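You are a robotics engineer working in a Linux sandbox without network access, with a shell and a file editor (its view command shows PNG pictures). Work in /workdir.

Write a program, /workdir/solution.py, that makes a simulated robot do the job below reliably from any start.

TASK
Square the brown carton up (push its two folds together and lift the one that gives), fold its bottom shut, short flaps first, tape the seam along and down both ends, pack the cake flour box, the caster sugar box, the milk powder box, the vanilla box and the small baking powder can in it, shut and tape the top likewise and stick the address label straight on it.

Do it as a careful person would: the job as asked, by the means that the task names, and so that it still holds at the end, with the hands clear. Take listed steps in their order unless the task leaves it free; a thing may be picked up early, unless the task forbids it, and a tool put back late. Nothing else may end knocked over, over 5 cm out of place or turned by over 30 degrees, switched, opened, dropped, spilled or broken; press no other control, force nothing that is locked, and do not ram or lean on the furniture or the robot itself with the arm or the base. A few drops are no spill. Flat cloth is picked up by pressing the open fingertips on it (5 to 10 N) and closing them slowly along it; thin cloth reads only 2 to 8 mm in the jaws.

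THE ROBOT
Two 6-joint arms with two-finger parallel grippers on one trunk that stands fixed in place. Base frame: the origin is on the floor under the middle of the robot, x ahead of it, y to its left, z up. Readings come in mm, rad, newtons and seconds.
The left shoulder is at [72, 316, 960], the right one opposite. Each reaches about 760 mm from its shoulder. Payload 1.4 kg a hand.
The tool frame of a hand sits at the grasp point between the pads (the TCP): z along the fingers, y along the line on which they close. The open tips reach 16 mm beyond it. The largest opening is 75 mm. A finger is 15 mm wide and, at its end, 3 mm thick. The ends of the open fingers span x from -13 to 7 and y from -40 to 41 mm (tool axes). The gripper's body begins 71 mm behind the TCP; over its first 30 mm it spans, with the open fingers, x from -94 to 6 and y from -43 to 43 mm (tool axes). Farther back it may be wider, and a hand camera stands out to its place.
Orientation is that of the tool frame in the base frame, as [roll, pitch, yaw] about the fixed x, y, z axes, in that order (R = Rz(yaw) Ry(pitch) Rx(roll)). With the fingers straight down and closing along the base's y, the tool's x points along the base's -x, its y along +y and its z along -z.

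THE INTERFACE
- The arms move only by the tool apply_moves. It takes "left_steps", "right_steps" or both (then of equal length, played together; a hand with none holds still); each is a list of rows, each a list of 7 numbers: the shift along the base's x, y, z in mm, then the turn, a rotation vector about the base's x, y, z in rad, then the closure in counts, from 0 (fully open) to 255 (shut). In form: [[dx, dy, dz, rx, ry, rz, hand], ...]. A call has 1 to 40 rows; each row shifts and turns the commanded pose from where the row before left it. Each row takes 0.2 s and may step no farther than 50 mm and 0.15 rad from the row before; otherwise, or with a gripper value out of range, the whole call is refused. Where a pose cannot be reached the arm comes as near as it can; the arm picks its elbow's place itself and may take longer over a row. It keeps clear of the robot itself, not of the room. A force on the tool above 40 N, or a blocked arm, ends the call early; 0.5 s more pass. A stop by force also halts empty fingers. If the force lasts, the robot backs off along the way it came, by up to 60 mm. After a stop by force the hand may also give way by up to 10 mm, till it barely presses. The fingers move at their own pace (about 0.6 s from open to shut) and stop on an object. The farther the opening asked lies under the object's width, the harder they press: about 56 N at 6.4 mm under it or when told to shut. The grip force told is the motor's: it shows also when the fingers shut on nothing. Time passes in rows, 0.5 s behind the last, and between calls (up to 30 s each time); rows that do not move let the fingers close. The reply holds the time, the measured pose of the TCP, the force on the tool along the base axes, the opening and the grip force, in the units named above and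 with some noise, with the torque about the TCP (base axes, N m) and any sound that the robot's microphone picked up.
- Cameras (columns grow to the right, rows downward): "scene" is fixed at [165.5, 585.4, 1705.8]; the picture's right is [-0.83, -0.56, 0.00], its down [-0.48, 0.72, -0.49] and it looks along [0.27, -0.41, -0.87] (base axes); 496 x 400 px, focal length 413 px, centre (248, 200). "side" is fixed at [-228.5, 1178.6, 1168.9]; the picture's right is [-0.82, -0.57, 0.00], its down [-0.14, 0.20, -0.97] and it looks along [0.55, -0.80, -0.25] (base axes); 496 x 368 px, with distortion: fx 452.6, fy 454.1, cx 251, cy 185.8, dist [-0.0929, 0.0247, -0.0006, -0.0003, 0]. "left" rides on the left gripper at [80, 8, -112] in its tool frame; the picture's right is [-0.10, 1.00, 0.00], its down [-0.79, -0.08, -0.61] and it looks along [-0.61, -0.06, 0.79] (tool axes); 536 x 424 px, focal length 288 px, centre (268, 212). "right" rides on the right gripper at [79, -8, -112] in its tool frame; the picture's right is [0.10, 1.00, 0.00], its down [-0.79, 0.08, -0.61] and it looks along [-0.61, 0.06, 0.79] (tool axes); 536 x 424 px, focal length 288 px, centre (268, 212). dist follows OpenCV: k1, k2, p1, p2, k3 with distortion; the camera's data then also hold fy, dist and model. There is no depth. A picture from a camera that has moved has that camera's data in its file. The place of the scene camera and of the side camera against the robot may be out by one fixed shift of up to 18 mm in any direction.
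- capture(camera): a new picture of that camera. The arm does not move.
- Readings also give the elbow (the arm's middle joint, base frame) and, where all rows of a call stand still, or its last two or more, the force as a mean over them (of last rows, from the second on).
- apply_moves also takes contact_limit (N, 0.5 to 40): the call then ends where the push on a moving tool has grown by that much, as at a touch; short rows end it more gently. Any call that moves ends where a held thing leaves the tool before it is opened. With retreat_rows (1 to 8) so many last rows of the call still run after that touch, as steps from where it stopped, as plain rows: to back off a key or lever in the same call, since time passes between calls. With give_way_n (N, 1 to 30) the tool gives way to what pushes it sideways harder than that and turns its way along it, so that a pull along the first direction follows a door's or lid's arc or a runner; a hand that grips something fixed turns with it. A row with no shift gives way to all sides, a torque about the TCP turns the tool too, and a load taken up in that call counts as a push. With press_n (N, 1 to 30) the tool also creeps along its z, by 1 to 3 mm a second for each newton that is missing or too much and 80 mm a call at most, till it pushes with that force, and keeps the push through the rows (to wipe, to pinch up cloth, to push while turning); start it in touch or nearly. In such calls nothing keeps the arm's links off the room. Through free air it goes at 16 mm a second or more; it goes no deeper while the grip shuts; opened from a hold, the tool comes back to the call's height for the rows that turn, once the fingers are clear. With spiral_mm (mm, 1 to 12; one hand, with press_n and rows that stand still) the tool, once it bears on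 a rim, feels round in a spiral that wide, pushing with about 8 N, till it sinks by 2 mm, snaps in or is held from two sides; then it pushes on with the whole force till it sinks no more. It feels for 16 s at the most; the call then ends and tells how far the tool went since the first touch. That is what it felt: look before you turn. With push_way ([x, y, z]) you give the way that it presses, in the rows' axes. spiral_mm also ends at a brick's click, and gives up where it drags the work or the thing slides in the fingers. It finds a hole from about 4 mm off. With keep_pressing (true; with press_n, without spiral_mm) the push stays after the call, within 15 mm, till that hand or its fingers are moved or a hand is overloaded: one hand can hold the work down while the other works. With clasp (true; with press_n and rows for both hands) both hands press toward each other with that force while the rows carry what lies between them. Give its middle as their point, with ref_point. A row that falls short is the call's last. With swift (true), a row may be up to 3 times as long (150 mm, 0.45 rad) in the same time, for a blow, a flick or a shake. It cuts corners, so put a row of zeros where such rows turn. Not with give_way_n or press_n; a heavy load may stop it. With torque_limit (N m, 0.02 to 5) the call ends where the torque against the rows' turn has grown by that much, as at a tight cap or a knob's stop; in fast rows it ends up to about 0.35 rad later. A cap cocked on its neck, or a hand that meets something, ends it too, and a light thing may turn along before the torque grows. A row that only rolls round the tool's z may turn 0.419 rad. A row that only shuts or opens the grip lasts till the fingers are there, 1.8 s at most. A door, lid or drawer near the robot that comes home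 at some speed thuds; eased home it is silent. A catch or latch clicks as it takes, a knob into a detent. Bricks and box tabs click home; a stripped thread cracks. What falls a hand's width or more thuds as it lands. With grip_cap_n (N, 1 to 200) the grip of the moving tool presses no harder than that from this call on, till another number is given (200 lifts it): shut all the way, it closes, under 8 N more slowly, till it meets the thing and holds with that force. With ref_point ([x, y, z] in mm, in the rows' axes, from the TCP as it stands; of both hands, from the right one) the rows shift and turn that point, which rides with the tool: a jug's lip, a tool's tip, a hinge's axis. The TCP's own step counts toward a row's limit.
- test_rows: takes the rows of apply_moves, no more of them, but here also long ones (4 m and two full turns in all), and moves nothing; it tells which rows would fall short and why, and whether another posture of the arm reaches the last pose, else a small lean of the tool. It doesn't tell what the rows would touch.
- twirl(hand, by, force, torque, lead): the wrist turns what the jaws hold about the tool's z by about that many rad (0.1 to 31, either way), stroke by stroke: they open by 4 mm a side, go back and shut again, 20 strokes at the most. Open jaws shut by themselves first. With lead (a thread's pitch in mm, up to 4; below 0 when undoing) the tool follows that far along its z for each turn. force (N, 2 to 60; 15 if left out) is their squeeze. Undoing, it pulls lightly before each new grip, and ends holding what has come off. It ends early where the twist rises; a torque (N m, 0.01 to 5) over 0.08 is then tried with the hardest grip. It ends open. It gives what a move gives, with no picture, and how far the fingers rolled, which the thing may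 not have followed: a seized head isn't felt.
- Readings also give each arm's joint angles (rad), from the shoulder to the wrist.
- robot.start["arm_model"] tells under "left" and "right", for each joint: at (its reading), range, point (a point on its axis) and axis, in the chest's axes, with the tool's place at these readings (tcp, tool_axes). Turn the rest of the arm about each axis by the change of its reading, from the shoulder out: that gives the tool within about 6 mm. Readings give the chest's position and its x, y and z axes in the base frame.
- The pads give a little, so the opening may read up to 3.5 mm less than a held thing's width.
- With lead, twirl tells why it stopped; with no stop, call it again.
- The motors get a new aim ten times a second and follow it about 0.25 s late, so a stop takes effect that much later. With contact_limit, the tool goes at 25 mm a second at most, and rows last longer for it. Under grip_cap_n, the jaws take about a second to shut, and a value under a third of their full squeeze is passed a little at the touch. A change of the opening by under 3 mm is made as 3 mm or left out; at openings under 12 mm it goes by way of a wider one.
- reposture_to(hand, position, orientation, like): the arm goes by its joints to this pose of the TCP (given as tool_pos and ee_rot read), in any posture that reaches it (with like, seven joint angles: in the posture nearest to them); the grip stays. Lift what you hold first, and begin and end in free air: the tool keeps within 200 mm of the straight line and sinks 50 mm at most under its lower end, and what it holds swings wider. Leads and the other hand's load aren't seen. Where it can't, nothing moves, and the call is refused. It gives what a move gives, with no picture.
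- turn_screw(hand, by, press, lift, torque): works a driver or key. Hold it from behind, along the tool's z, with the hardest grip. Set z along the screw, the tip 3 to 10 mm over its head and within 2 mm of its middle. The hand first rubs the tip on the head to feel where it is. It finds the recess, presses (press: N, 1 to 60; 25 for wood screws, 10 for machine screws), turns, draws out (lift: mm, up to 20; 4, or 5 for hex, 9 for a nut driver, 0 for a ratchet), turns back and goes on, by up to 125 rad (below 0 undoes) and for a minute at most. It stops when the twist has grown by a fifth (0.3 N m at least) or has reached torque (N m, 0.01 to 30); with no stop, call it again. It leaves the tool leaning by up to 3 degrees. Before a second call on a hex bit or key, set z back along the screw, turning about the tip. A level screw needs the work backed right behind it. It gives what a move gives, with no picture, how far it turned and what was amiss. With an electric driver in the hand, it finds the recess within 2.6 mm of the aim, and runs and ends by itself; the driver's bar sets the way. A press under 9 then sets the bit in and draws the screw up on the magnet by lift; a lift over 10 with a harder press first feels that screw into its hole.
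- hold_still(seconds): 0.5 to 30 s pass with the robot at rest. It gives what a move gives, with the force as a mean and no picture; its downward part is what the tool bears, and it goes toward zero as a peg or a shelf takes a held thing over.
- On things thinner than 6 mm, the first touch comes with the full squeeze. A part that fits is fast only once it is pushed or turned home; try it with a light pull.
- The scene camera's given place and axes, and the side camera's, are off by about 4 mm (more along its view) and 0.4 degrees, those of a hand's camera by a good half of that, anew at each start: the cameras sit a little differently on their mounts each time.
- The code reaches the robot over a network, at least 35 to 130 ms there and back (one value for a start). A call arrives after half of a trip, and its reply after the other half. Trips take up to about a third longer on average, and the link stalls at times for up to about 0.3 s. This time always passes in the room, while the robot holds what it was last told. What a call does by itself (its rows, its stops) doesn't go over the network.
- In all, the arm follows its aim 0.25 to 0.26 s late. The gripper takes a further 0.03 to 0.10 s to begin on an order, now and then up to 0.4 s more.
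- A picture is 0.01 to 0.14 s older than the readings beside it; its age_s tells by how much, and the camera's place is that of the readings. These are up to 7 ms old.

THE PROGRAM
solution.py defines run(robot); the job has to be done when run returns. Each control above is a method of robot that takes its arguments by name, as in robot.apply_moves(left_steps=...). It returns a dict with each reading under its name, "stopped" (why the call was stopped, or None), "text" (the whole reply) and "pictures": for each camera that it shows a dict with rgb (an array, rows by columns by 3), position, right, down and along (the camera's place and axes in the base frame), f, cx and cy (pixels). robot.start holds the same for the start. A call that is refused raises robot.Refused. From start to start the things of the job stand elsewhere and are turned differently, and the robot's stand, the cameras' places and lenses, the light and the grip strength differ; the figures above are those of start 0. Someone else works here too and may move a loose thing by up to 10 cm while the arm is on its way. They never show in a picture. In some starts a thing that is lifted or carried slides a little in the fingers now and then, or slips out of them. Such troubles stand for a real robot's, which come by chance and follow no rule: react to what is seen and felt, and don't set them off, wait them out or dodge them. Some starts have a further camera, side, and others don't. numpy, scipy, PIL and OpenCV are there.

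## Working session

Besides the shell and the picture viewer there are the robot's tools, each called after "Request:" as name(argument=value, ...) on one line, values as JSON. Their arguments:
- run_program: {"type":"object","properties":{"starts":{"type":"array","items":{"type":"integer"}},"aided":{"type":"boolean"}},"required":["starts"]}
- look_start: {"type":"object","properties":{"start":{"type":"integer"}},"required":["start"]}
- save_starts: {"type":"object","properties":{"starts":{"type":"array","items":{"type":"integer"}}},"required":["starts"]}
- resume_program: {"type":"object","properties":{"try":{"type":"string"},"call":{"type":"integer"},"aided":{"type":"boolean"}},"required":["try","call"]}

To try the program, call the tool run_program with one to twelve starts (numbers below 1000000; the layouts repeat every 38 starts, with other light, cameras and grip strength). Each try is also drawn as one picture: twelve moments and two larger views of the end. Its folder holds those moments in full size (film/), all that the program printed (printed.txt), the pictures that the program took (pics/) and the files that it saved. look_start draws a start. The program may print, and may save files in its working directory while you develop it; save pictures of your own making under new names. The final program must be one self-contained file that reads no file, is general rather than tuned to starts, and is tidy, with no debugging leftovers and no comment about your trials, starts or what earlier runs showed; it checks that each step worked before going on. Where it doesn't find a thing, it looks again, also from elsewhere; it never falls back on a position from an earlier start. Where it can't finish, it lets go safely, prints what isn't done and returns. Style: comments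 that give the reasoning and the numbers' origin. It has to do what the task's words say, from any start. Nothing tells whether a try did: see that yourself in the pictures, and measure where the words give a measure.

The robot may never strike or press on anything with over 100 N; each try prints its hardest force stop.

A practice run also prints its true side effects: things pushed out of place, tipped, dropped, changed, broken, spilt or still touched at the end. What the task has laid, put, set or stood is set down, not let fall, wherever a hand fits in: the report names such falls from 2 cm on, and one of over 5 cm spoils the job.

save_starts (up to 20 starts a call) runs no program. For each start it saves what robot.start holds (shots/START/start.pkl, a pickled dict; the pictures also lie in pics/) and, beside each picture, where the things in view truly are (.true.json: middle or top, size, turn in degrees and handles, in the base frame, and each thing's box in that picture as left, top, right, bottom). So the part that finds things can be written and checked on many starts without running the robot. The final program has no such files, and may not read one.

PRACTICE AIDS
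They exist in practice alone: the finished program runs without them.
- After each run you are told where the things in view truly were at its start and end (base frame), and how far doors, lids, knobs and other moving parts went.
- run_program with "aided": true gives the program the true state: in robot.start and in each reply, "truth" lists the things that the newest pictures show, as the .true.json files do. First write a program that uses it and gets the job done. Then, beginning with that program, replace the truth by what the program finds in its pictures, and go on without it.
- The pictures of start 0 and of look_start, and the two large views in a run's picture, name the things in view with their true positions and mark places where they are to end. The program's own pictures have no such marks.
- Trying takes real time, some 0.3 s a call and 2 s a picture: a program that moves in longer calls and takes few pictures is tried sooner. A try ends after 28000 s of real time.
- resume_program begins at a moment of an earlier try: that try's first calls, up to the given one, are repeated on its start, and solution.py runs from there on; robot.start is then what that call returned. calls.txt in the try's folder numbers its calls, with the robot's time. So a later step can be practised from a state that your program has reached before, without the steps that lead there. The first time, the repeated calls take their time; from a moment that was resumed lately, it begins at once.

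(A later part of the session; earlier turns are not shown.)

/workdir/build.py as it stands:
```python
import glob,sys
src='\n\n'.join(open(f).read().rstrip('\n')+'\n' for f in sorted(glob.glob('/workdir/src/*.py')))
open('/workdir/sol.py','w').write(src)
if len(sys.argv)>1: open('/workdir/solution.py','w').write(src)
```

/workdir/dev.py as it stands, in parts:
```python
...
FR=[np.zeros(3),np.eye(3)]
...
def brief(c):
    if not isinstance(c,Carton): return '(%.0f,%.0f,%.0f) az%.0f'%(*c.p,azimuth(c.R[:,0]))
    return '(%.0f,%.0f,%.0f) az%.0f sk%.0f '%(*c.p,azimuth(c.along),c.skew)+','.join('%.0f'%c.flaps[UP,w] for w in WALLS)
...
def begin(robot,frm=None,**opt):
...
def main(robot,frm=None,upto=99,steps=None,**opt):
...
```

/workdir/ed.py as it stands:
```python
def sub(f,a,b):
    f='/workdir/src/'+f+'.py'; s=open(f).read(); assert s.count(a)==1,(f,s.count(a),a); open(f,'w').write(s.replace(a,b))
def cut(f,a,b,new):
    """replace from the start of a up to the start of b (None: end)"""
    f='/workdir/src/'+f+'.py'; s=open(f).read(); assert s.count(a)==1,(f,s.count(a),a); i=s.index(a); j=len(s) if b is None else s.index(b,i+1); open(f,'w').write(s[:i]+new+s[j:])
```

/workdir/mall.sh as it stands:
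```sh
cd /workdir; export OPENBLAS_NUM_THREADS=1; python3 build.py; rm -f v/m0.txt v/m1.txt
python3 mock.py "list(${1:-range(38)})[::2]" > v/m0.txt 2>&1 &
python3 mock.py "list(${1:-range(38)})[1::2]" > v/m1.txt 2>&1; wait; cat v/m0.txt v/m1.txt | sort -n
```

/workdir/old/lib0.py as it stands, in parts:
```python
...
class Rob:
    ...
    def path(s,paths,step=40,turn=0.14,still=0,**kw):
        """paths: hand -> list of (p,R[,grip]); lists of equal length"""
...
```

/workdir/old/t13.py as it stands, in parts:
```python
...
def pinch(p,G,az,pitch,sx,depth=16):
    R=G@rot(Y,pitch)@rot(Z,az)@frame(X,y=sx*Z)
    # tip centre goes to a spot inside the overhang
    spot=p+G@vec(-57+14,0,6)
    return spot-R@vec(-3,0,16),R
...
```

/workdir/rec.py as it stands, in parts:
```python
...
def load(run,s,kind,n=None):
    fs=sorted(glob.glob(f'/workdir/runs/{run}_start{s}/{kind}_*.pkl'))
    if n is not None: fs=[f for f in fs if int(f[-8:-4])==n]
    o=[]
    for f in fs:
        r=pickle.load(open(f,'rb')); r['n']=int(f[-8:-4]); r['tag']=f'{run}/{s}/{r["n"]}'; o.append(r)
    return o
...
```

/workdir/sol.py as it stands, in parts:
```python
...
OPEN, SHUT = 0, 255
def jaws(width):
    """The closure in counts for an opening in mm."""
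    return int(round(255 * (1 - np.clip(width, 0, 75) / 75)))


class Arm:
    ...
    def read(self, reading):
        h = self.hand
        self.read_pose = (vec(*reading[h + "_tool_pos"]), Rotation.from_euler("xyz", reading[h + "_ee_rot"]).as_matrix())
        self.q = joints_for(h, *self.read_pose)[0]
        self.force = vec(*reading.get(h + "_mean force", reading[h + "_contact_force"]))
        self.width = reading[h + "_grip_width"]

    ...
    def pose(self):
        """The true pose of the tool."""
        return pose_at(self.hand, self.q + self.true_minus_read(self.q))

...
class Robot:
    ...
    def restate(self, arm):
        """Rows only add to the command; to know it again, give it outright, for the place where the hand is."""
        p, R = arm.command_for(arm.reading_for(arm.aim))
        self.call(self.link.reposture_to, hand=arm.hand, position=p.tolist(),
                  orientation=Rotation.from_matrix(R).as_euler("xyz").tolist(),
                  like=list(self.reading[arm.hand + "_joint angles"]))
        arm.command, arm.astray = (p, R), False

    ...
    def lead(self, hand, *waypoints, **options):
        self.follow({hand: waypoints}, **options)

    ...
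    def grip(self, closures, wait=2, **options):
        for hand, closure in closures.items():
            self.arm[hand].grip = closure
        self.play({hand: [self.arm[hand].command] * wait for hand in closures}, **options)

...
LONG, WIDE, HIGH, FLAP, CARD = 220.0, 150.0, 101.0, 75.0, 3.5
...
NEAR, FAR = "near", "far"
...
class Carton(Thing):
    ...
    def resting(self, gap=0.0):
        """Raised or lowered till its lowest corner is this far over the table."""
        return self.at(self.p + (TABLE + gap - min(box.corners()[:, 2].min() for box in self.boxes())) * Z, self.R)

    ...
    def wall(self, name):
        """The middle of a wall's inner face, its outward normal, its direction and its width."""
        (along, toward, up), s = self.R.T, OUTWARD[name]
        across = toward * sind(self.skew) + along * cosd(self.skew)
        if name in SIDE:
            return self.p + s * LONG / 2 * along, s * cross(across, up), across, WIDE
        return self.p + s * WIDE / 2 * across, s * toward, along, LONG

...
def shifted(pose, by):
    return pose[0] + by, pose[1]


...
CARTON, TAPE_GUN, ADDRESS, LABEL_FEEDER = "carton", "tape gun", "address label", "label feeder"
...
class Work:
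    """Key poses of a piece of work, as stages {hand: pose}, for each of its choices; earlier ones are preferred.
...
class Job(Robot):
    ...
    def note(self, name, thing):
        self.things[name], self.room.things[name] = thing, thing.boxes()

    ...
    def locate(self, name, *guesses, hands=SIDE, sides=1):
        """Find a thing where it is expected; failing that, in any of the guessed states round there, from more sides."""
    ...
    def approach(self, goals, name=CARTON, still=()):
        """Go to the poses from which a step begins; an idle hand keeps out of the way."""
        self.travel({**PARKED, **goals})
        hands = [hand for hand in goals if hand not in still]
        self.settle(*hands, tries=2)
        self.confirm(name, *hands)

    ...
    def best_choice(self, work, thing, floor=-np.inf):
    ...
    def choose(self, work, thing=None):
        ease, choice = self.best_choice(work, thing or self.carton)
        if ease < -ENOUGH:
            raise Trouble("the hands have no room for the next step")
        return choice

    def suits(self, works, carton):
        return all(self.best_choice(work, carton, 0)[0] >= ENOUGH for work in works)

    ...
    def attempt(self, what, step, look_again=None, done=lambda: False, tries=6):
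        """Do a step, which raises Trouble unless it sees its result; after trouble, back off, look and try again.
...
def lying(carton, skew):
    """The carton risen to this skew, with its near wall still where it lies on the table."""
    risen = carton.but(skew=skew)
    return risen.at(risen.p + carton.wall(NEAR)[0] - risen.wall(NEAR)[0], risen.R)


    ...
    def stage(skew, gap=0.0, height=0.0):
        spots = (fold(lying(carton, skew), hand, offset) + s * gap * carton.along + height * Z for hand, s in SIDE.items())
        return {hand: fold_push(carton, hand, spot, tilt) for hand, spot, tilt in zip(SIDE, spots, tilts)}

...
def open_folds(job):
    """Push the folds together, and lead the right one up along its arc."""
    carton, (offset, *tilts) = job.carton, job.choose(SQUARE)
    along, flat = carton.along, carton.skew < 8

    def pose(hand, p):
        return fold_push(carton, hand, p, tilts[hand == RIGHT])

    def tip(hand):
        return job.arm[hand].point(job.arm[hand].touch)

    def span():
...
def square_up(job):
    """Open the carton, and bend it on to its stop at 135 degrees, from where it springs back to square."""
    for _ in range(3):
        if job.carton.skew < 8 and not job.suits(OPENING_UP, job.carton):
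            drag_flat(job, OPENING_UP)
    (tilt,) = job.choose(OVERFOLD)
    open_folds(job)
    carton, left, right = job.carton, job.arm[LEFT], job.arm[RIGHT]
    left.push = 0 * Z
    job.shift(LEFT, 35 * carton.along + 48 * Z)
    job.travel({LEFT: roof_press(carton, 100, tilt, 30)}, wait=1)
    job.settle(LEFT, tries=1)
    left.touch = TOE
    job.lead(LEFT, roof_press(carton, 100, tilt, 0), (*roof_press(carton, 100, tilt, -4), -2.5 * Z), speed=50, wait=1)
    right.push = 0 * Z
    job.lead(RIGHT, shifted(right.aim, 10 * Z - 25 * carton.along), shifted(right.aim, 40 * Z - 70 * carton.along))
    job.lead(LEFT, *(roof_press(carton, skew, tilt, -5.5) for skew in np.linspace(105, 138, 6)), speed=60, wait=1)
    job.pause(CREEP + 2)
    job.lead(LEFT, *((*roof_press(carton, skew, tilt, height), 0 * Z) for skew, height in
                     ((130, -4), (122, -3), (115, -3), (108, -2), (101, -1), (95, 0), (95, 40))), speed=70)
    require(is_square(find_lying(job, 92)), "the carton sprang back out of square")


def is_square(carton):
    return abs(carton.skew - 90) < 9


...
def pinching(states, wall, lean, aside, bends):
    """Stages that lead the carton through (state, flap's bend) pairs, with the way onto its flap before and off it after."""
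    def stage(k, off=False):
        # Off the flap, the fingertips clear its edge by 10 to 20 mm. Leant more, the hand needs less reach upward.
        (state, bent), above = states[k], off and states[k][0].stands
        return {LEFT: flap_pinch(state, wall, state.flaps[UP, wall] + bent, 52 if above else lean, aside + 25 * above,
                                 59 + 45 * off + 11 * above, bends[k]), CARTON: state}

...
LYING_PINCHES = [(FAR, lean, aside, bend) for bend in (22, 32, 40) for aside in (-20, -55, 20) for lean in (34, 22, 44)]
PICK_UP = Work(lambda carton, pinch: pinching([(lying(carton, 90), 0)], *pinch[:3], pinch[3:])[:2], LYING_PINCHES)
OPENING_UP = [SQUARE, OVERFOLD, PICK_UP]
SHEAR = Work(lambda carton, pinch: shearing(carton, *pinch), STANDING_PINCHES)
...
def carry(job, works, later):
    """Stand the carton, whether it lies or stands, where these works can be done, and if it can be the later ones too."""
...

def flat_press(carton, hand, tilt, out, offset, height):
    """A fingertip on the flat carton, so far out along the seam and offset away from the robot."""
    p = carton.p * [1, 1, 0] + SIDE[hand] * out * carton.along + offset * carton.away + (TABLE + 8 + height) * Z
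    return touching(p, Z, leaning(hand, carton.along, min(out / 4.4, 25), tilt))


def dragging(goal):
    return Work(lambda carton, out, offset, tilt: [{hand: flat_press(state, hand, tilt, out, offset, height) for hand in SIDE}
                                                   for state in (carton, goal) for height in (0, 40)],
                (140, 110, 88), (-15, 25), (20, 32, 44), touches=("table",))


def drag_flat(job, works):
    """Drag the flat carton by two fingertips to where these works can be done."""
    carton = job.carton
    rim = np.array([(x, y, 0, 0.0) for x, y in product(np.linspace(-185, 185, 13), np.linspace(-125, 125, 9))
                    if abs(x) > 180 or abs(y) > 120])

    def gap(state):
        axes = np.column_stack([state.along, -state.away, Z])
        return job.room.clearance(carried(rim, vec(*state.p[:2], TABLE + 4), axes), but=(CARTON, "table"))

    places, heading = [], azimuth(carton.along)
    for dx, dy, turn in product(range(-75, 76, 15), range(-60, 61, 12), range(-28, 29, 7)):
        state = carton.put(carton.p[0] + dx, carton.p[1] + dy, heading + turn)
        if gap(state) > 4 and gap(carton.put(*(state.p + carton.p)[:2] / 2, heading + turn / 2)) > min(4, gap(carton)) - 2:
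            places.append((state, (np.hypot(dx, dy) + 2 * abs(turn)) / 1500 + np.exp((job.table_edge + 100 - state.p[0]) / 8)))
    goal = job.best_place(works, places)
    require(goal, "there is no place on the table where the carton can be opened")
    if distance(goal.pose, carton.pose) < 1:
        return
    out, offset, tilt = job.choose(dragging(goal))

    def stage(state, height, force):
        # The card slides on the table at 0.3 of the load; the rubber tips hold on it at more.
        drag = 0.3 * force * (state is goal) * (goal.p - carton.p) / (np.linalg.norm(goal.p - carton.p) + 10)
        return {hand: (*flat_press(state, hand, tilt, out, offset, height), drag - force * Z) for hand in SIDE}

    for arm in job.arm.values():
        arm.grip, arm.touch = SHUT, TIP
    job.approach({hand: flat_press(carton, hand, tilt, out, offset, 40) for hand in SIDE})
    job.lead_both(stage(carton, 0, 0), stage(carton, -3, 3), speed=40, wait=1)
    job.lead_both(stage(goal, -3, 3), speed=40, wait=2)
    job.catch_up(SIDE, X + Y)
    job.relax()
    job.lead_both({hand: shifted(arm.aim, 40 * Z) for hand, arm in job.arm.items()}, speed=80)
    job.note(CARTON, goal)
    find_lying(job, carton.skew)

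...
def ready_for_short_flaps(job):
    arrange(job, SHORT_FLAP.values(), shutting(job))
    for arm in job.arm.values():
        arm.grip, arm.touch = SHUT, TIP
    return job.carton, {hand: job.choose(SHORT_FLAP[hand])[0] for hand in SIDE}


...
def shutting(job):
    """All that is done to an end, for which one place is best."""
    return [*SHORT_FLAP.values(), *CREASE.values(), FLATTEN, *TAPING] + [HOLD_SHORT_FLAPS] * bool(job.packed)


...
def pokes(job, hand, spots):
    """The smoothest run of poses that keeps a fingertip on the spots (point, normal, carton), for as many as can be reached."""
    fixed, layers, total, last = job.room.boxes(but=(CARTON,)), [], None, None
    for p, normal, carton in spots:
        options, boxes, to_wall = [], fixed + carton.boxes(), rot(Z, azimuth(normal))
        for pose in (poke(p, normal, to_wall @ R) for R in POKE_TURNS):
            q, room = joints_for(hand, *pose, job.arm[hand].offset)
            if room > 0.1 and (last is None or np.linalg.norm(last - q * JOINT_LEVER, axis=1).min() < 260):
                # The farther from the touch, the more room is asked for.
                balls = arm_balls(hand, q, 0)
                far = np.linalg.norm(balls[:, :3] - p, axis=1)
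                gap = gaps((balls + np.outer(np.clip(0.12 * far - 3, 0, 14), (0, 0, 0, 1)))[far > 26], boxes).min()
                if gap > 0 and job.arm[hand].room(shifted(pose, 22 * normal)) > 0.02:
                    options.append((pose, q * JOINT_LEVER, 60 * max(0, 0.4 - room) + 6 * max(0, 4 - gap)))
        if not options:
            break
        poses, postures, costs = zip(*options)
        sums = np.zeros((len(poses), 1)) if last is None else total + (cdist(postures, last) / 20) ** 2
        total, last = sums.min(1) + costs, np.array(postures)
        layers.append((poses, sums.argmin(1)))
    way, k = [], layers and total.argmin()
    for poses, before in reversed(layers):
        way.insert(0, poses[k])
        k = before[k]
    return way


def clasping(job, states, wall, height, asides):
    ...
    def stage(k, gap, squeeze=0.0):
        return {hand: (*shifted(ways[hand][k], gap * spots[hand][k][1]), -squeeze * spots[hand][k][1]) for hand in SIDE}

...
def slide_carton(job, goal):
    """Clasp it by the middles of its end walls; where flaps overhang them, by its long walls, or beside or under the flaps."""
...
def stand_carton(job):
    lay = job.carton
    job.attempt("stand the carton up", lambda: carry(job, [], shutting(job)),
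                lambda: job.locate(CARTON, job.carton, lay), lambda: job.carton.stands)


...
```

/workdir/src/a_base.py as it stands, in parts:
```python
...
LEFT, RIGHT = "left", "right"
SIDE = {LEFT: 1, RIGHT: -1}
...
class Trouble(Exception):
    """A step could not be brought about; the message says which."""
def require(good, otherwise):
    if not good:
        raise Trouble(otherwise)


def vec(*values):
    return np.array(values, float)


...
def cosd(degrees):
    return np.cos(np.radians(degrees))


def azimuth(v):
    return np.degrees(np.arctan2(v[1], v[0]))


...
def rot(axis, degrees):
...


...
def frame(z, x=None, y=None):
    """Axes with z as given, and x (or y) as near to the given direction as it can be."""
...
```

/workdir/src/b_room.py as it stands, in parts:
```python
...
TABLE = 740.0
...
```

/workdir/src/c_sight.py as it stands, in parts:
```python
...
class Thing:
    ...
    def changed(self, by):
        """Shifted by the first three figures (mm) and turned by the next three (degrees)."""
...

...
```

```bash
cd /workdir && python3 - <<'E'
from ed import *
sub('h_erect','along, flat = carton.along, carton.skew < 8','along, flat = carton.along, is_flat(carton)')
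sub('h_erect','''        if job.carton.skew < 8 and not job.suits(OPENING_UP, job.carton):
            drag_flat(job, OPENING_UP)''','''        if is_flat(job.carton) and not job.suits(OPENING_UP, job.carton):
            drag_carton(job, OPENING_UP)''')
sub('h_erect','''def is_square(carton):''','''def is_flat(carton):
    return carton.skew < 8


def is_square(carton):''')
sub('h_erect','''PICK_UP = Work(lambda carton, pinch: pinching([(lying(carton, 90), 0)], *pinch[:3], pinch[3:])[:2], LYING_PINCHES)
''','''PICK_UP = Work(lambda carton, pinch: pinching([(lying(carton, 90) if is_flat(carton) else carton, 0)], *pinch[:3], pinch[3:])[:2],
               LYING_PINCHES)
''')
sub('h_erect','''def flat_press(carton, hand, tilt, out, offset, height):
    """A fingertip on the flat carton, so far out along the seam and offset away from the robot."""
    p = carton.p * [1, 1, 0] + SIDE[hand] * out * carton.along + offset * carton.away + (TABLE + 8 + height) * Z
''','''def drag_press(carton, hand, tilt, out, offset, height):
    """A fingertip on the flat carton, or on the opened one's roof, so far out along the seam and offset away from the robot."""
    middle = vec(*carton.p[:2], TABLE + 8) if is_flat(carton) else carton.wall(FAR)[0] + CARD * Z
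    p = middle + SIDE[hand] * out * carton.along + offset * carton.away + height * Z
''')
sub('h_erect','''[{hand: flat_press(state, hand, tilt, out, offset, height) for hand in SIDE}''','''[{hand: drag_press(state, hand, tilt, out, offset, height) for hand in SIDE}''')
sub('h_erect','''                (140, 110, 88), (-15, 25)''','''                (140, 110, 88) if is_flat(goal) else (88,), (-15, 25)''')
sub('h_erect','''def drag_flat(job, works):
    """Drag the flat carton by two fingertips to where these works can be done."""
    carton = job.carton
    rim = np.array([(x, y, 0, 0.0) for x, y in product(np.linspace(-185, 185, 13), np.linspace(-125, 125, 9))
                    if abs(x) > 180 or abs(y) > 120])
''','''def drag_carton(job, works):
    """Drag the lying carton by two fingertips to where these works can be done."""
    carton = job.carton
    rim = np.array([(x, y, 0, 0) for x, y in product(np.linspace(-1, 1, 13), np.linspace(-1, 1, 9)) if 1 in (abs(x), abs(y))])
    rim[:, :2] *= (LONG + WIDE * abs(cosd(carton.skew))) / 2, HIGH / 2 + FLAP
''')
sub('h_erect','product(range(-75, 76, 15), range(-60, 61, 12), range(-28, 29, 7))','product(range(-75, 166, 15), range(-60, 61, 12), range(-28, 29, 7))')
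sub('h_erect','"there is no place on the table where the carton can be opened"','"there is no place on the table to drag the carton to"')
sub('h_erect','return {hand: (*flat_press(state','return {hand: (*drag_press(state')
sub('h_erect','job.approach({hand: flat_press(','job.approach({hand: drag_press(')
sub('z_run','''    lay = job.carton
    job.attempt("stand the carton up", lambda: carry(job, [], shutting(job)),
                lambda: job.locate(CARTON, job.carton, lay), lambda: job.carton.stands)
''','''    """If it slips from the fingers, it falls back toward the robot, perhaps out of square and too near to be pinched."""
    def stand_up():
        if job.best_choice(PICK_UP, job.carton)[0] <= 0:
            drag_carton(job, [PICK_UP])
        carry(job, [], shutting(job))

    fallen = [lying(job.carton, skew).changed(np.r_[-70 * X, 0, 0, 0]) for skew in (90, 72, 108, 54)]
    job.attempt("stand the carton up", stand_up, lambda: job.locate(CARTON, job.carton, *fallen), lambda: job.carton.stands)
''')
E
python3 build.py; python3 lint.py; grep -n "def changed" -A6 src/c_sight.py src/a_base.py src/b_room.py | head -20
cat > t_drop.py <<'E'
import sys; sys.path.insert(0,'/workdir')
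from dev import *
import dev
handle0=sol.handle; DROPS=[]
def handle(job, work, state):
    if not DROPS or job.carton.stands: return handle0(job,work,state)
    k=DROPS.pop(0)
    ch=job.choose(work,state); print('DROP at',k,ch,brief(state))
    stages, arm = work.stages(state, *ch), job.arm[LEFT]
    before, first, *way, landing, last, after = (stage[LEFT] for stage in stages)
    arm.grip, arm.touch = jaws(44), 0 * Z
    job.approach({LEFT: before})
    job.lead(LEFT, first, speed=70, wait=1)
    arm.grip = SHUT
    job.lead(LEFT, *(shifted(first, height * Z) for height in (0, 4, 10, 16)), way.pop(0), way.pop(0), speed=80, wait=1)
    job.note(CARTON, stages[-1][CARTON].resting())
    job.lead(LEFT,*(s[LEFT] for s in stages[4:k+1]),speed=100)
    job.grip({LEFT: jaws(20)}, wait=3)
    raise Trouble('dropped')
sol.handle=handle
E
cat > solution.py <<'E'
import sys; sys.path.insert(0,'/workdir')
from t_drop import *
DROPS[:]=4,5,6
def run(robot): main(robot,frm=('111',3),upto=4)
E
```

```text
unused []
unused members set()
unused in refined {'others', 'views'}
3140 lines; over 130: 0
src/c_sight.py:48:    def changed(self, by):
src/c_sight.py-49-        """Shifted by the first three figures (mm) and turned by the next three (degrees)."""
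src/c_sight.py-50-        return self.at(self.p + by[:3], turned(np.radians(by[3:6])) @ self.R)
src/c_sight.py-51-
src/c_sight.py-52-    def placed(self, boxes):
src/c_sight.py-53-        return [Box(self.p + self.R @ box.p, self.R @ box.R, box.size) for box in boxes]
src/c_sight.py-54-
```

Request:
resume_program(try="111_start289", call=86, aided=true)

```text
start 289: the program ran to its end; ended at 331 s after 53 calls; force stops 0; side effects: none; picture: runs/115_start289/film.png
truly, at the start (base frame, mm): brown carton middle [450.0, 188.0, 742.0], turned -90.0 degrees; cake flour box middle [605.0, 475.0, 764.0], turned -90.0 degrees; brown carton inside top [406.0, 188.0, 818.0], turned -90.0 degrees; caster sugar box middle [520.0, 475.0, 761.0], turned -90.0 degrees; milk powder box middle [443.0, 520.0, 759.0], turned -90.0 degrees; vanilla box middle [375.0, 515.0, 758.0], turned -90.0 degrees; small baking powder can middle [410.0, 417.0, 764.0], turned -90.0 degrees; address label middle [437.0, -339.0, 823.0], turned -87.0 degrees; brown carton back bottom flap middle [362.0, 38.0, 751.0], turned to 0.0 degrees (shut 90.0, open 0.0); brown carton back wall middle [451.0, 38.0, 751.0], turned to 178.0 degrees (shut 90.0, open 0.0); brown carton front bottom flap middle [361.0, 187.0, 742.0], turned to 0.0 degrees (shut 90.0, open 0.0); brown carton left bottom flap middle [365.0, 223.0, 748.0], turned to 0.0 degrees (shut 90.0, open 0.0); brown carton back top flap middle [540.0, 38.0, 751.0], turned to 0.0 degrees (shut 90.0, open 0.0); brown carton left wall middle [450.0, 223.0, 748.0], turned to 2.0 degrees (shut 90.0, open 0.0); red tape gun middle [519.0, -188.0, 777.0], turned 3.0 degrees; brown carton front top flap middle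 [539.0, 188.0, 742.0], turned to 0.0 degrees (shut 90.0, open 0.0)
truly, at the end (base frame, mm): brown carton middle [346.0, 57.0, 866.0], turned -62.0 degrees; cake flour box middle [605.0, 475.0, 764.0], turned -90.0 degrees; brown carton inside top [414.0, 94.0, 911.0], turned -62.0 degrees; caster sugar box middle [520.0, 475.0, 761.0], turned -90.0 degrees; milk powder box middle [443.0, 520.0, 759.0], turned -90.0 degrees; vanilla box middle [375.0, 515.0, 758.0], turned -90.0 degrees; small baking powder can middle [410.0, 417.0, 764.0], turned -90.0 degrees; address label middle [437.0, -339.0, 823.0], turned -87.0 degrees; brown carton front bottom flap middle [347.0, 58.0, 955.0], turned to 1.2 degrees (shut 90.0, open 0.0); brown carton left bottom flap middle [368.0, 175.0, 951.0], turned to 1.1 degrees (shut 90.0, open 0.0); brown carton right bottom flap middle [473.0, -22.0, 951.0], turned to -0.0 degrees (shut 90.0, open 0.0); brown carton left wall middle [368.0, 176.0, 866.0], turned to 76.1 degrees (shut 90.0, open 0.0); brown carton back bottom flap middle [495.0, 97.0, 955.0], turned to -1.7 degrees (shut 90.0, open 0.0); brown carton right wall middle [473.0, -22.0, 866.0], turned to 76.1 degrees (shut 90.0, open 0.0); brown carton back wall middle [494.0, 97.0, 866.0], turned to 103.9 degrees (shut 90.0, open 0.0); brown carton front top flap middle [347.0, 58.0, 778.0], turned to 1.2 degrees (shut 90.0, open 0.0)
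truly, parts that move: brown carton back bottom flap turns from 90 (shut) to 0 (open) degrees: 0 at the start, -20.4 to 4.9 on the way, -1.7 at the end; brown carton back wall turns from 90 (shut) to 0 (open) degrees: 178 at the start, 87.6 to 178 on the way, 103.9 at the end; brown carton front bottom flap turns from 90 (shut) to 0 (open) degrees: 0 at the start, 0 to 1.5 on the way, 1.2 at the end; brown carton left bottom flap turns from 90 (shut) to 0 (open) degrees: 0 at the start, 0 to 1.1 on the way, 1.1 at the end; brown carton back top flap turns from 90 (shut) to 0 (open) degrees: 0 at the start, 0 to 5 on the way, 0.8 at the end; brown carton left wall turns from 90 (shut) to 0 (open) degrees: 2 at the start, 2 to 92.4 on the way, 76.1 at the end; brown carton front top flap turns from 90 (shut) to 0 (open) degrees: 0 at the start, 0 to 1.2 on the way, 1.2 at the end; brown carton right bottom flap turns from 90 (shut) to 0 (open) degrees: 0 at the start, 0 to 0 on the way, -0 at the end
```

```bash
cd /workdir && cat runs/115_start289/log.txt; grep drag runs/115_start289/moves.txt
```

```text
DROP at 4 (('far', 34, -55, 40),) (430,60,866) az120 sk90 0,0,0,0
While trying to stand the carton up: dropped.
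#101 attempt:10 carton (370,190,820) az92 sk86 0,0,0,0 m0.61/2v 13s d(2,1,2) r(-0,0,-0.1) sk-1 -1,0,?,10 BAD
DROP at 5 (('far', 22, -20, 40),) (406,80,866) az120 sk90 0,0,0,0
While trying to stand the carton up: dropped.
#112 attempt:10 carton (410,190,822) az97 sk86 0,0,0,0 m0.58/2v 11s d(6,1,3) r(-0,-0,0.6) sk-0 -1,0,?,9 BAD
DROP at 6 (('far', 34, -55, 40),) (418,60,866) az120 sk90 0,0,0,0
   c 116 handle:7 [27. 41. 38.] d(7,0,3) r(-0,0,0.5) sk-1 -1,0,-1,6 the carton is not where it was
While trying to stand the carton up: the carton is not where it was.
#123 attempt:10 carton (413,189,823) az97 sk86 0,0,0,0 m0.54/2v 7s d(9,-0,4) r(-0,0,0.7) sk0 -1,0,?,7
#138 handle:19 carton (416,72,868) az118 sk76 -1,0,3,-3 m0.59/2v 6s d(5,1,1) r(1,0,0.7) sk-0 -2,0,2,-1
-- standing it up cpu 66s == ck4 call 139 t331
```

```bash
cd /workdir && cat > solution.py <<'E'
import sys; sys.path.insert(0,'/workdir')
from dev import *
import dev
def run(robot):
    job,_=begin(robot); n,d,fr=pickle.load(open('/workdir/runs/111_start289/ck_3.pkl','rb')); FR[:]=fr; job.__dict__.update(d); job.link.n=95
    for a in job.arm.values(): a.read(robot.start); a.aim=a.pose(); a.command=a.read_pose; a.grip=jaws(a.width); job.restate(a)
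    carry0=sol.carry; first=[1]
    def carry(*a):
        if first: first.pop(); raise Trouble('test')
        carry0(*a)
    sol.carry=carry
    try:
        stand_carton(job)
        job.attempt('ready',lambda: ready_for_short_flaps(job))
    except Trouble as e: print('FAILED',e)
E
```

```text
(no output)
```

Request:
resume_program(try="105_start289", call=95, aided=true)

```text
start 289: the program ran to its end; ended at 458 s after 101 calls; force stops 0; side effects: none; picture: runs/116_start289/film.png
truly, at the start (base frame, mm): brown carton middle [450.0, 188.0, 742.0], turned -90.0 degrees; cake flour box middle [605.0, 475.0, 764.0], turned -90.0 degrees; brown carton inside top [406.0, 188.0, 818.0], turned -90.0 degrees; caster sugar box middle [520.0, 475.0, 761.0], turned -90.0 degrees; milk powder box middle [443.0, 520.0, 759.0], turned -90.0 degrees; vanilla box middle [375.0, 515.0, 758.0], turned -90.0 degrees; small baking powder can middle [410.0, 417.0, 764.0], turned -90.0 degrees; address label middle [437.0, -339.0, 823.0], turned -87.0 degrees; brown carton back bottom flap middle [362.0, 38.0, 751.0], turned to 0.0 degrees (shut 90.0, open 0.0); brown carton back wall middle [451.0, 38.0, 751.0], turned to 178.0 degrees (shut 90.0, open 0.0); brown carton front bottom flap middle [361.0, 187.0, 742.0], turned to 0.0 degrees (shut 90.0, open 0.0); brown carton left bottom flap middle [365.0, 223.0, 748.0], turned to 0.0 degrees (shut 90.0, open 0.0); brown carton back top flap middle [540.0, 38.0, 751.0], turned to 0.0 degrees (shut 90.0, open 0.0); brown carton left wall middle [450.0, 223.0, 748.0], turned to 2.0 degrees (shut 90.0, open 0.0); red tape gun middle [519.0, -188.0, 777.0], turned 3.0 degrees; brown carton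 front top flap middle [539.0, 188.0, 742.0], turned to 0.0 degrees (shut 90.0, open 0.0)
truly, at the end (base frame, mm): brown carton middle [337.0, 122.0, 742.0], turned -64.0 degrees; cake flour box middle [605.0, 475.0, 764.0], turned -90.0 degrees; brown carton inside top [297.0, 103.0, 818.0], turned -64.0 degrees; caster sugar box middle [520.0, 475.0, 761.0], turned -90.0 degrees; milk powder box middle [443.0, 520.0, 759.0], turned -90.0 degrees; vanilla box middle [375.0, 515.0, 758.0], turned -90.0 degrees; small baking powder can middle [410.0, 417.0, 764.0], turned -90.0 degrees; address label middle [437.0, -339.0, 823.0], turned -87.0 degrees; brown carton back bottom flap middle [291.0, 14.0, 878.0], turned to -5.8 degrees (shut 90.0, open 0.0); brown carton left bottom flap middle [230.0, 151.0, 809.0], turned to 0.7 degrees (shut 90.0, open 0.0); brown carton back wall middle [371.0, 52.0, 874.0], turned to 121.2 degrees (shut 90.0, open 0.0); brown carton right bottom flap middle [326.0, -50.0, 807.0], turned to -0.1 degrees (shut 90.0, open 0.0); brown carton left wall middle [306.0, 188.0, 809.0], turned to 58.8 degrees (shut 90.0, open 0.0); brown carton right wall middle [402.0, -14.0, 807.0], turned to 58.8 degrees (shut 90.0, open 0.0); brown carton back top flap middle [451.0, 90.0, 873.0], turned to 1.0 degrees (shut 90.0, open 0.0); brown carton front bottom flap middle [257.0, 84.0, 742.0], turned to 1.1 degrees (shut 90.0, open 0.0)
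truly, parts that move: brown carton back bottom flap turns from 90 (shut) to 0 (open) degrees: 0 at the start, -12.9 to 0.2 on the way, -5.8 at the end; brown carton back wall turns from 90 (shut) to 0 (open) degrees: 178 at the start, 111.9 to 178 on the way, 121.2 at the end; brown carton front bottom flap turns from 90 (shut) to 0 (open) degrees: 0 at the start, 0 to 1.1 on the way, 1.1 at the end; brown carton left bottom flap turns from 90 (shut) to 0 (open) degrees: 0 at the start, 0 to 1.2 on the way, 0.7 at the end; brown carton back top flap turns from 90 (shut) to 0 (open) degrees: 0 at the start, 0 to 1 on the way, 1 at the end; brown carton left wall turns from 90 (shut) to 0 (open) degrees: 2 at the start, 2 to 68.1 on the way, 58.8 at the end; brown carton front top flap turns from 90 (shut) to 0 (open) degrees: 0 at the start, 0 to 1 on the way, 1 at the end; brown carton right bottom flap turns from 90 (shut) to 0 (open) degrees: 0 at the start, -0.1 to 0 on the way, -0.1 at the end
```

```bash
cd /workdir && cat runs/116_start289/log.txt; grep drag runs/116_start289/moves.txt
```

```text
While trying to stand the carton up: test.
#102 attempt:10 carton (303,61,815) az92 sk67 0,0,0,0 m0.48/2v 6s d(3,3,3) r(0,0,-0.6) sk1 -1,0,?,7
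#116 find_lying:2 carton (311,68,812) az100 sk60 0,0,0,0 m0.52/2v 10s d(1,3,4) r(-0,-0,0.3) sk0 -1,0,?,7
While trying to stand the carton up: the fingers cannot get at a long flap.
#121 attempt:10 carton (317,66,815) az100 sk60 0,0,0,0 m0.56/2v 1s d(7,0,6) r(-0,-0,0.2) sk0 -1,0,-0,7
#140 find_lying:2 carton (319,67,812) az108 sk60 0,0,0,0 m0.46/4v 31s d(4,-2,4) r(0,-0,-0.4) sk2 -1,0,?,7
   low handle:2 (('far', 22, -55, 40),) 1
   c 144 handle:5 [6.] d(20,21,2) r(-1,18,6.2) sk14 -1,0,-0,6 the carton is not where it was
While trying to stand the carton up: the carton is not where it was.
#151 attempt:10 carton (322,56,814) az101 sk59 0,0,0,0 m0.56/2v 7s d(9,2,6) r(-0,0,-0.2) sk0 -1,0,?,6
#163 find_lying:2 carton (318,62,811) az108 sk59 0,0,0,0 m0.58/2v 11s d(0,4,3) r(-0,0,-0.1) sk-0 -1,0,?,6
   low handle:2 (('far', 22, -55, 40),) 0
   ! 165 handle:5 left hand out of reach, approached as far as the arm can: row 1 (row 1: the arm would meet the robot's body; short by 5.0 mm and 0.035 rad)
While trying to stand the carton up: a move fell short.
   ! 166 relax:2 stopped in row 1 (left hand): the arm was blocked (hand on something outside); the commanded pose is now the measured one
   ! 167 relax:2 left hand out of reach, approached as far as the arm can: row 1 (row 1: the arm would meet the robot's body; short by 6.0 mm and 0.017 rad)
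#175 attempt:10 carton (321,57,816) az107 sk59 0,0,0,0 m0.57/2v 7s d(7,2,8) r(-0,-0,0.4) sk0 -1,0,?,6
   low handle:2 (('far', 22, -55, 40),) 0
   ! 178 handle:5 left hand out of reach, approached as far as the arm can: row 1 (row 1: the arm would meet the robot's body; short by 3.0 mm and 0.0 rad)
While trying to stand the carton up: a move fell short.
   ! 179 relax:2 left hand out of reach, approached as far as the arm can: row 1 (row 1: the arm would meet the robot's body; short by 6.0 mm and 0.017 rad)
#188 attempt:10 carton (322,57,816) az107 sk59 0,0,0,0 m0.58/2v 7s d(7,2,8) r(0,-0,0.5) sk0 -1,0,?,5
   low handle:2 (('far', 22, -55, 40),) 0
While trying to stand the carton up: the fingers missed the flap.
#196 attempt:10 carton (350,87,822) az115 sk58 0,0,0,0 m0.54/2v 6s d(4,5,14) r(-0,0,0.5) sk-1 -1,0,-1,6 BAD
FAILED could not stand the carton up
103 drag_carton:28  l[293 120 931] e[-2  2 -1] r[1 0 0] F[0 2 2] w0.0 r[300 -54 931] e[-1 -1 -1] r[-1  0  1] F[2 3 2] w0.0
108 drag_carton:29  l[290 120 884] e[-4  3 -6] r[1 1 0] F[1 0 2] w0.0 r[298 -58 886] e[-3 -5 -3] r[-1  1 -1] F[ 0 -1  4] w0.0
109 drag_carton:30  l[412 122 881] e[-2  5 -8] r[1 1 0] F[-5  0 -1] w0.0 r[418 -62 880] e[-3 -9 -9] r[-2  1 -1] F[-4 -2 -1] w0.0
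112 drag_carton:33  l[420 115 924] e[ 6 -2  2] r[ 0 -1  0] F[ 0  1 -2] w0.0 r[427 -57 923] e[ 6 -1  2] r[ 0 -1 -1] F[ 0  0 -3] w0.0
122 drag_carton:28  l[301 115 927] e[-2  3 -1] r[1 0 0] F[ 0 -1  1] w0.0 r[331 -59 927] e[-1 -3 -1] r[-1  0  1] F[-1  0  1] w0.0
127 drag_carton:29  l[297 116 878] e[-7  4 -7] r[1 1 0] F[0 0 2] w0.0 r[326 -58 880] e[-7 -2 -4] r[-1  1  0] F[ 0 -1  4] w0.0
128 drag_carton:30  l[427 118 877] e[-2  5 -7] r[1 1 0] F[-5  1 -1] w0.0 r[433 -62 875] e[-5 -5 -9] r[-1  2  0] F[-4 -2 -1] w0.0
132 drag_carton:33  l[434 111 919] e[ 4 -2  2] r[ 0 -1  0] F[ 0  1 -2] w0.0 r[442 -56 915] e[4 1 0] r[ 0 -1 -1] F[ 0  0 -2] w0.0
152 drag_carton:28  l[306 103 926] e[-2  3 -1] r[1 1 0] F[ 1 -1  1] w0.0 r[340 -69 926] e[-1 -3 -1] r[-1  0  1] F[-1  1  2] w0.0
155 drag_carton:29  l[301 105 876] e[-6  4 -8] r[1 1 0] F[0 1 2] w0.0 r[334 -68 878] e[-7 -2 -5] r[-1  2  0] F[1 0 4] w0.0
156 drag_carton:30  l[399 108 876] e[-3  6 -8] r[1 1 0] F[-4  1 -1] w0.0 r[412 -74 876] e[-4 -6 -7] r[-1  2 -1] F[-5 -2  0] w0.0
159 drag_carton:33  l[406 101 917] e[ 4 -2  2] r[ 0 -1  0] F[ 0  1 -2] w0.0 r[421 -68 919] e[6 2 2] r[ 1 -1 -1] F[ 0  0 -3] w0.0
```

```bash
cd /workdir && python3 - <<'E'
from ed import *
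sub('h_erect','''def drag_press(carton, hand, tilt, out, offset, height):
    """A fingertip on the flat carton, or on the opened one's roof, so far out along the seam and offset away from the robot."""
    middle = vec(*carton.p[:2], TABLE + 8) if is_flat(carton) else carton.wall(FAR)[0] + CARD * Z
    p = middle + SIDE[hand] * out * carton.along + offset * carton.away + height * Z
''','''def flat_press(carton, hand, tilt, out, offset, height):
    """A fingertip on the flat carton, so far out along the seam and offset away from the robot."""
    p = carton.p * [1, 1, 0] + SIDE[hand] * out * carton.along + offset * carton.away + (TABLE + 8 + height) * Z
''')
s=open('src/h_erect.py').read().replace('drag_press','flat_press').replace('(140, 110, 88) if is_flat(goal) else (88,)','(140, 110, 88)').replace('drag_carton(job, OPENING_UP)','drag_flat(job, lying_place(job, OPENING_UP))')
open('src/h_erect.py','w').write(s)
sub('h_erect','''def drag_carton(job, works):
    """Drag the lying carton by two fingertips to where these works can be done."""
''','''def lying_place(job, works):
    """The best place for these works that the lying carton can be slid to."""
''')
sub('h_erect','''    require(goal, "there is no place on the table to drag the carton to")
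''','''    require(goal, "there is no place on the table where the carton can be set up")
    return goal


def drag_flat(job, goal):
    """Drag the flat carton there by two fingertips."""
    carton = job.carton
''')
sub('z_run','drag_carton(job, [PICK_UP])','slide_carton(job, lying_place(job, [PICK_UP]))')
sub('k_move','rot(Z, azimuth(normal))','frame(Z - normal[2] * normal, x=normal)')
sub('k_move','-squeeze * spots[hand][k][1]) for hand in SIDE}','-squeeze * spots[hand][k][1] * [1, 1, 0])\n                for hand in SIDE}')
E
grep -n "^def frame" -A10 src/a_base.py; python3 build.py; python3 lint.py
```

```text
68:def frame(z, x=None, y=None):
69-    """Axes with z as given, and x (or y) as near to the given direction as it can be."""
70-    z = unit(z)
71-    if y is None:
72-        y = cross(z, x)
73-    x = unit(cross(y, z))
74-    return np.column_stack([x, cross(z, x), z])
75-
76-
77-# ----------------------------------------------------------------------------------------------
78-# The arms. robot.start["arm_model"], turned back to all joints at zero, gives these figures.
unused []
unused members set()
unused in refined {'others', 'views'}
3146 lines; over 130: 0
```

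Request:
resume_program(try="105_start289", call=95, aided=true)

```text
start 289: the program ran to its end; ended at 303 s after 47 calls; force stops 0; side effects: none; picture: runs/117_start289/film.png
truly, at the start (base frame, mm): brown carton middle [450.0, 188.0, 742.0], turned -90.0 degrees; cake flour box middle [605.0, 475.0, 764.0], turned -90.0 degrees; brown carton inside top [406.0, 188.0, 818.0], turned -90.0 degrees; caster sugar box middle [520.0, 475.0, 761.0], turned -90.0 degrees; milk powder box middle [443.0, 520.0, 759.0], turned -90.0 degrees; vanilla box middle [375.0, 515.0, 758.0], turned -90.0 degrees; small baking powder can middle [410.0, 417.0, 764.0], turned -90.0 degrees; address label middle [437.0, -339.0, 823.0], turned -87.0 degrees; brown carton back bottom flap middle [362.0, 38.0, 751.0], turned to 0.0 degrees (shut 90.0, open 0.0); brown carton back wall middle [451.0, 38.0, 751.0], turned to 178.0 degrees (shut 90.0, open 0.0); brown carton front bottom flap middle [361.0, 187.0, 742.0], turned to 0.0 degrees (shut 90.0, open 0.0); brown carton left bottom flap middle [365.0, 223.0, 748.0], turned to 0.0 degrees (shut 90.0, open 0.0); brown carton back top flap middle [540.0, 38.0, 751.0], turned to 0.0 degrees (shut 90.0, open 0.0); brown carton left wall middle [450.0, 223.0, 748.0], turned to 2.0 degrees (shut 90.0, open 0.0); red tape gun middle [519.0, -188.0, 777.0], turned 3.0 degrees; brown carton front top flap middle [539.0, 188.0, 742.0], turned to 0.0 degrees (shut 90.0, open 0.0)
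truly, at the end (base frame, mm): brown carton middle [388.0, 4.0, 866.0], turned -59.0 degrees; cake flour box middle [605.0, 475.0, 764.0], turned -90.0 degrees; brown carton inside top [454.0, 44.0, 911.0], turned -59.0 degrees; caster sugar box middle [520.0, 475.0, 761.0], turned -90.0 degrees; milk powder box middle [443.0, 520.0, 759.0], turned -90.0 degrees; vanilla box middle [375.0, 515.0, 758.0], turned -90.0 degrees; small baking powder can middle [410.0, 417.0, 764.0], turned -90.0 degrees; address label middle [437.0, -339.0, 823.0], turned -87.0 degrees; brown carton front bottom flap middle [389.0, 5.0, 955.0], turned to 1.2 degrees (shut 90.0, open 0.0); brown carton left bottom flap middle [396.0, 141.0, 951.0], turned to 0.7 degrees (shut 90.0, open 0.0); brown carton right bottom flap middle [511.0, -51.0, 951.0], turned to -0.1 degrees (shut 90.0, open 0.0); brown carton left wall middle [396.0, 141.0, 866.0], turned to 91.2 degrees (shut 90.0, open 0.0); brown carton back bottom flap middle [522.0, 88.0, 955.0], turned to -5.9 degrees (shut 90.0, open 0.0); brown carton right wall middle [511.0, -51.0, 866.0], turned to 91.2 degrees (shut 90.0, open 0.0); brown carton back wall middle [518.0, 86.0, 866.0], turned to 88.8 degrees (shut 90.0, open 0.0); brown carton front top flap middle [389.0, 5.0, 778.0], turned to 1.4 degrees (shut 90.0, open 0.0)
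truly, parts that move: brown carton back bottom flap turns from 90 (shut) to 0 (open) degrees: 0 at the start, -10.8 to 0 on the way, -5.9 at the end; brown carton back wall turns from 90 (shut) to 0 (open) degrees: 178 at the start, 88.8 to 178 on the way, 88.8 at the end; brown carton front bottom flap turns from 90 (shut) to 0 (open) degrees: 0 at the start, 0 to 9 on the way, 1.2 at the end; brown carton left bottom flap turns from 90 (shut) to 0 (open) degrees: 0 at the start, 0 to 1.2 on the way, 0.7 at the end; brown carton back top flap turns from 90 (shut) to 0 (open) degrees: 0 at the start, 0 to 0.2 on the way, 0.2 at the end; brown carton left wall turns from 90 (shut) to 0 (open) degrees: 2 at the start, 2 to 91.2 on the way, 91.2 at the end; brown carton front top flap turns from 90 (shut) to 0 (open) degrees: 0 at the start, 0 to 1.7 on the way, 1.4 at the end; brown carton right top flap turns from 90 (shut) to 0 (open) degrees: -0 at the start, -0 to -0 on the way, -0 at the end
```

```bash
cd /workdir && cat runs/117_start289/log.txt; grep act: runs/117_start289/moves.txt
```

```text
While trying to stand the carton up: test.
#102 attempt:10 carton (302,61,815) az93 sk67 0,0,0,0 m0.51/2v 7s d(2,3,2) r(0,0,-0.0) sk1 -1,0,-0,7
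#114 act:7 carton (420,60,818) az97 sk68 0,0,0,0 m0.48/2v 1s d(4,-4,5) r(-0,-0,1.4) sk1 -1,0,-0,7
#128 handle:19 carton (435,56,870) az119 sk77 -1,1,2,-6 m0.54/2v 2s d(2,-1,4) r(1,0,0.6) sk-1 -2,1,2,0
#142 handle:19 carton (446,38,869) az120 sk91 -1,2,4,-6 m0.60/2v 2s d(2,0,3) r(1,0,0.6) sk-1 -2,3,2,-0
103 act:3  l[298 199 830] e[ 2  1 -1] r[ 0 -1  0] F[ 1 -1  2] w0.0 r[309 -78 807] e[ 0  0 -1] r[ 0 -1  1] F[1 0 1] w0.0
108 act:4  l[294 175 821] e[-2 -1 -1] r[0 0 0] F[-4  1  2] w0.0 r[307 -55 815] e[ 0  1 -2] r[0 1 0] F[ 1  0 -3] w0.0
109 act:5  l[410 173 822] e[-7 -3  0] r[ 0  1 -1] F[-5  8  1] w0.0 r[431 -55 819] e[3 1 2] r[ 1 -1  0] F[ 1 -6  1] w0.0
110 act:6  l[417 200 831] e[ 1  0 -1] r[0 0 0] F[6 0 0] w0.0 r[430 -80 808] e[1 0 1] r[0 0 0] F[0 0 2] w0.0
111 act:7  l[ 274  104 1038] e[ 0 -1  1] r[0 0 0] F[ 0  0 -2] w0.0 r[ 338  -62 1039] e[2 4 3] r[ 1 -1 -1] F[ 0 -1 -2] w0.0
```

```bash
cd /workdir && grep -h "robot's body" runs/09*/log.txt runs/10*/log.txt | cut -c1-60 | awk '{print $3}' | sort | uniq -c; cp v/m0.txt v/m0_old.txt; cp v/m1.txt v/m1_old.txt; time UPTO=4 bash mall.sh | cut -c1-170
```

```text
0 e352 from 491,21,80 506,108,80 466,20,110 | low | near | 7s
1 e184 from 385,63,102 398,150,81 370,80,115 | low | near | 18s
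2 e179 from 413,-98,99 399,-11,99 394,-20,110 | low | near | 8s
3 e286 from 451,-23,93 446,114,93 430,40,115 | low | near | 17s
4 e291 from 478,-29,60 522,48,60 418,40,120 | low | near | 62s
5 e288 from 450,55,83 461,142,83 430,40,120 | low | near | 12s
6 e240 from 401,-36,92 391,49,106 394,-20,105 | low | near | 20s
7 e232 from 441,61,87 467,158,73 430,60,120 | low | near | 25s
8 e281 from 500,12,80 515,99,80 454,20,115 | low | near | 9s
9 e280 from 460,58,65 497,138,65 418,60,120 | low | near | 15s
10 e334 from 501,-73,90 522,25,76 454,20,115 | low | near | 28s
11 e232 from 435,64,107 429,145,114 418,40,115 | low | near | 17s
12 e240 from 455,-48,92 452,5,92 406,-20,110 | low | near | 17s
13 e287 from 502,18,95 494,107,95 430,40,115 | low open_folds=3 | near | 9s
14 e245 from 435,58,62 431,134,83 394,80,120 | low | near | 27s
15 e233 from 397,73,88 400,162,88 394,80,120 | low open_folds=4 | near | 12s
16 e230 from 414,38,77 434,124,77 394,80,120 | low | near | 13s
17 e281 from 501,49,89 421,171,103 430,40,115 | low | near | 16s
18 e176 from 330,-26,84 384,75,84 406,40,115 | low | near | 21s
19 e290 from 438,3,79 455,90,79 430,40,115 | low | near | 10s
20 e176 from 402,99,80 417,162,80 418,60,120 | low | near | 21s
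21 e341 from 507,-16,90 507,73,90 466,0,110 | low | near | 7s
22 e220 from 375,-4,98 374,60,91 370,-0,110 | low open_folds=5 | near go:r|board=1 | 12s
23 e287 from 450,113,90 450,202,90 430,60,120 | low | near | 10s
24 e228 from 406,1,78 440,51,78 442,20,110 | low | near | 37s
25 e230 from 431,24,65 459,84,72 430,40,115 | low | near | 18s
26 e328 from 480,20,72 552,80,72 442,60,115 | low | near | 50s
27 e242 from 428,141,63 478,191,77 418,80,120 | low | near | 21s
28 e245 from 425,22,90 425,111,90 418,60,120 | low | near go:r|board=1 | 12s
29 e236 from 394,58,87 510,143,73 418,40,115 | low | near | 19s
30 e280 from 443,-105,70 474,-22,70 418,-20,105 | low | near | 25s
31 e174 from 403,-55,109 411,57,95 394,20,110 | low | near | 14s
32 e278 from 494,5,104 548,91,104 442,40,115 | low | near | 20s
33 e237 from 393,139,76 408,168,90 394,80,120 | low | near | 20s
34 e334 from 533,100,79 520,163,79 454,40,115 | low | near | 21s
35 e213 from 438,-63,91 437,26,91 406,20,115 | low | near go:r|board=1 | 8s
36 e293 from 426,20,92 423,109,92 430,40,115 | low | near | 7s
37 e339 from 534,61,93 483,154,114 466,20,110 | low | near | 16s
real	6m56.716s
user	11m35.352s
sys	0m0.144s
```

```bash
cd /workdir && python3 build.py x && python3 lint.py && cp solution.py old/solution_118.py && grep -c "" solution.py && grep -n "import" solution.py
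```

```text
unused []
unused members set()
unused in refined {'views', 'others'}
3146 lines; over 130: 0
3145
1:import re
2:from contextlib import suppress
3:from copy import copy
4:from functools import cached_property, partial
5:from itertools import product
7:import cv2
8:import numpy as np
9:from scipy.linalg import block_diag
10:from scipy.sparse.csgraph import dijkstra
11:from scipy.spatial.distance import cdist
12:from scipy.spatial.transform import Rotation
```

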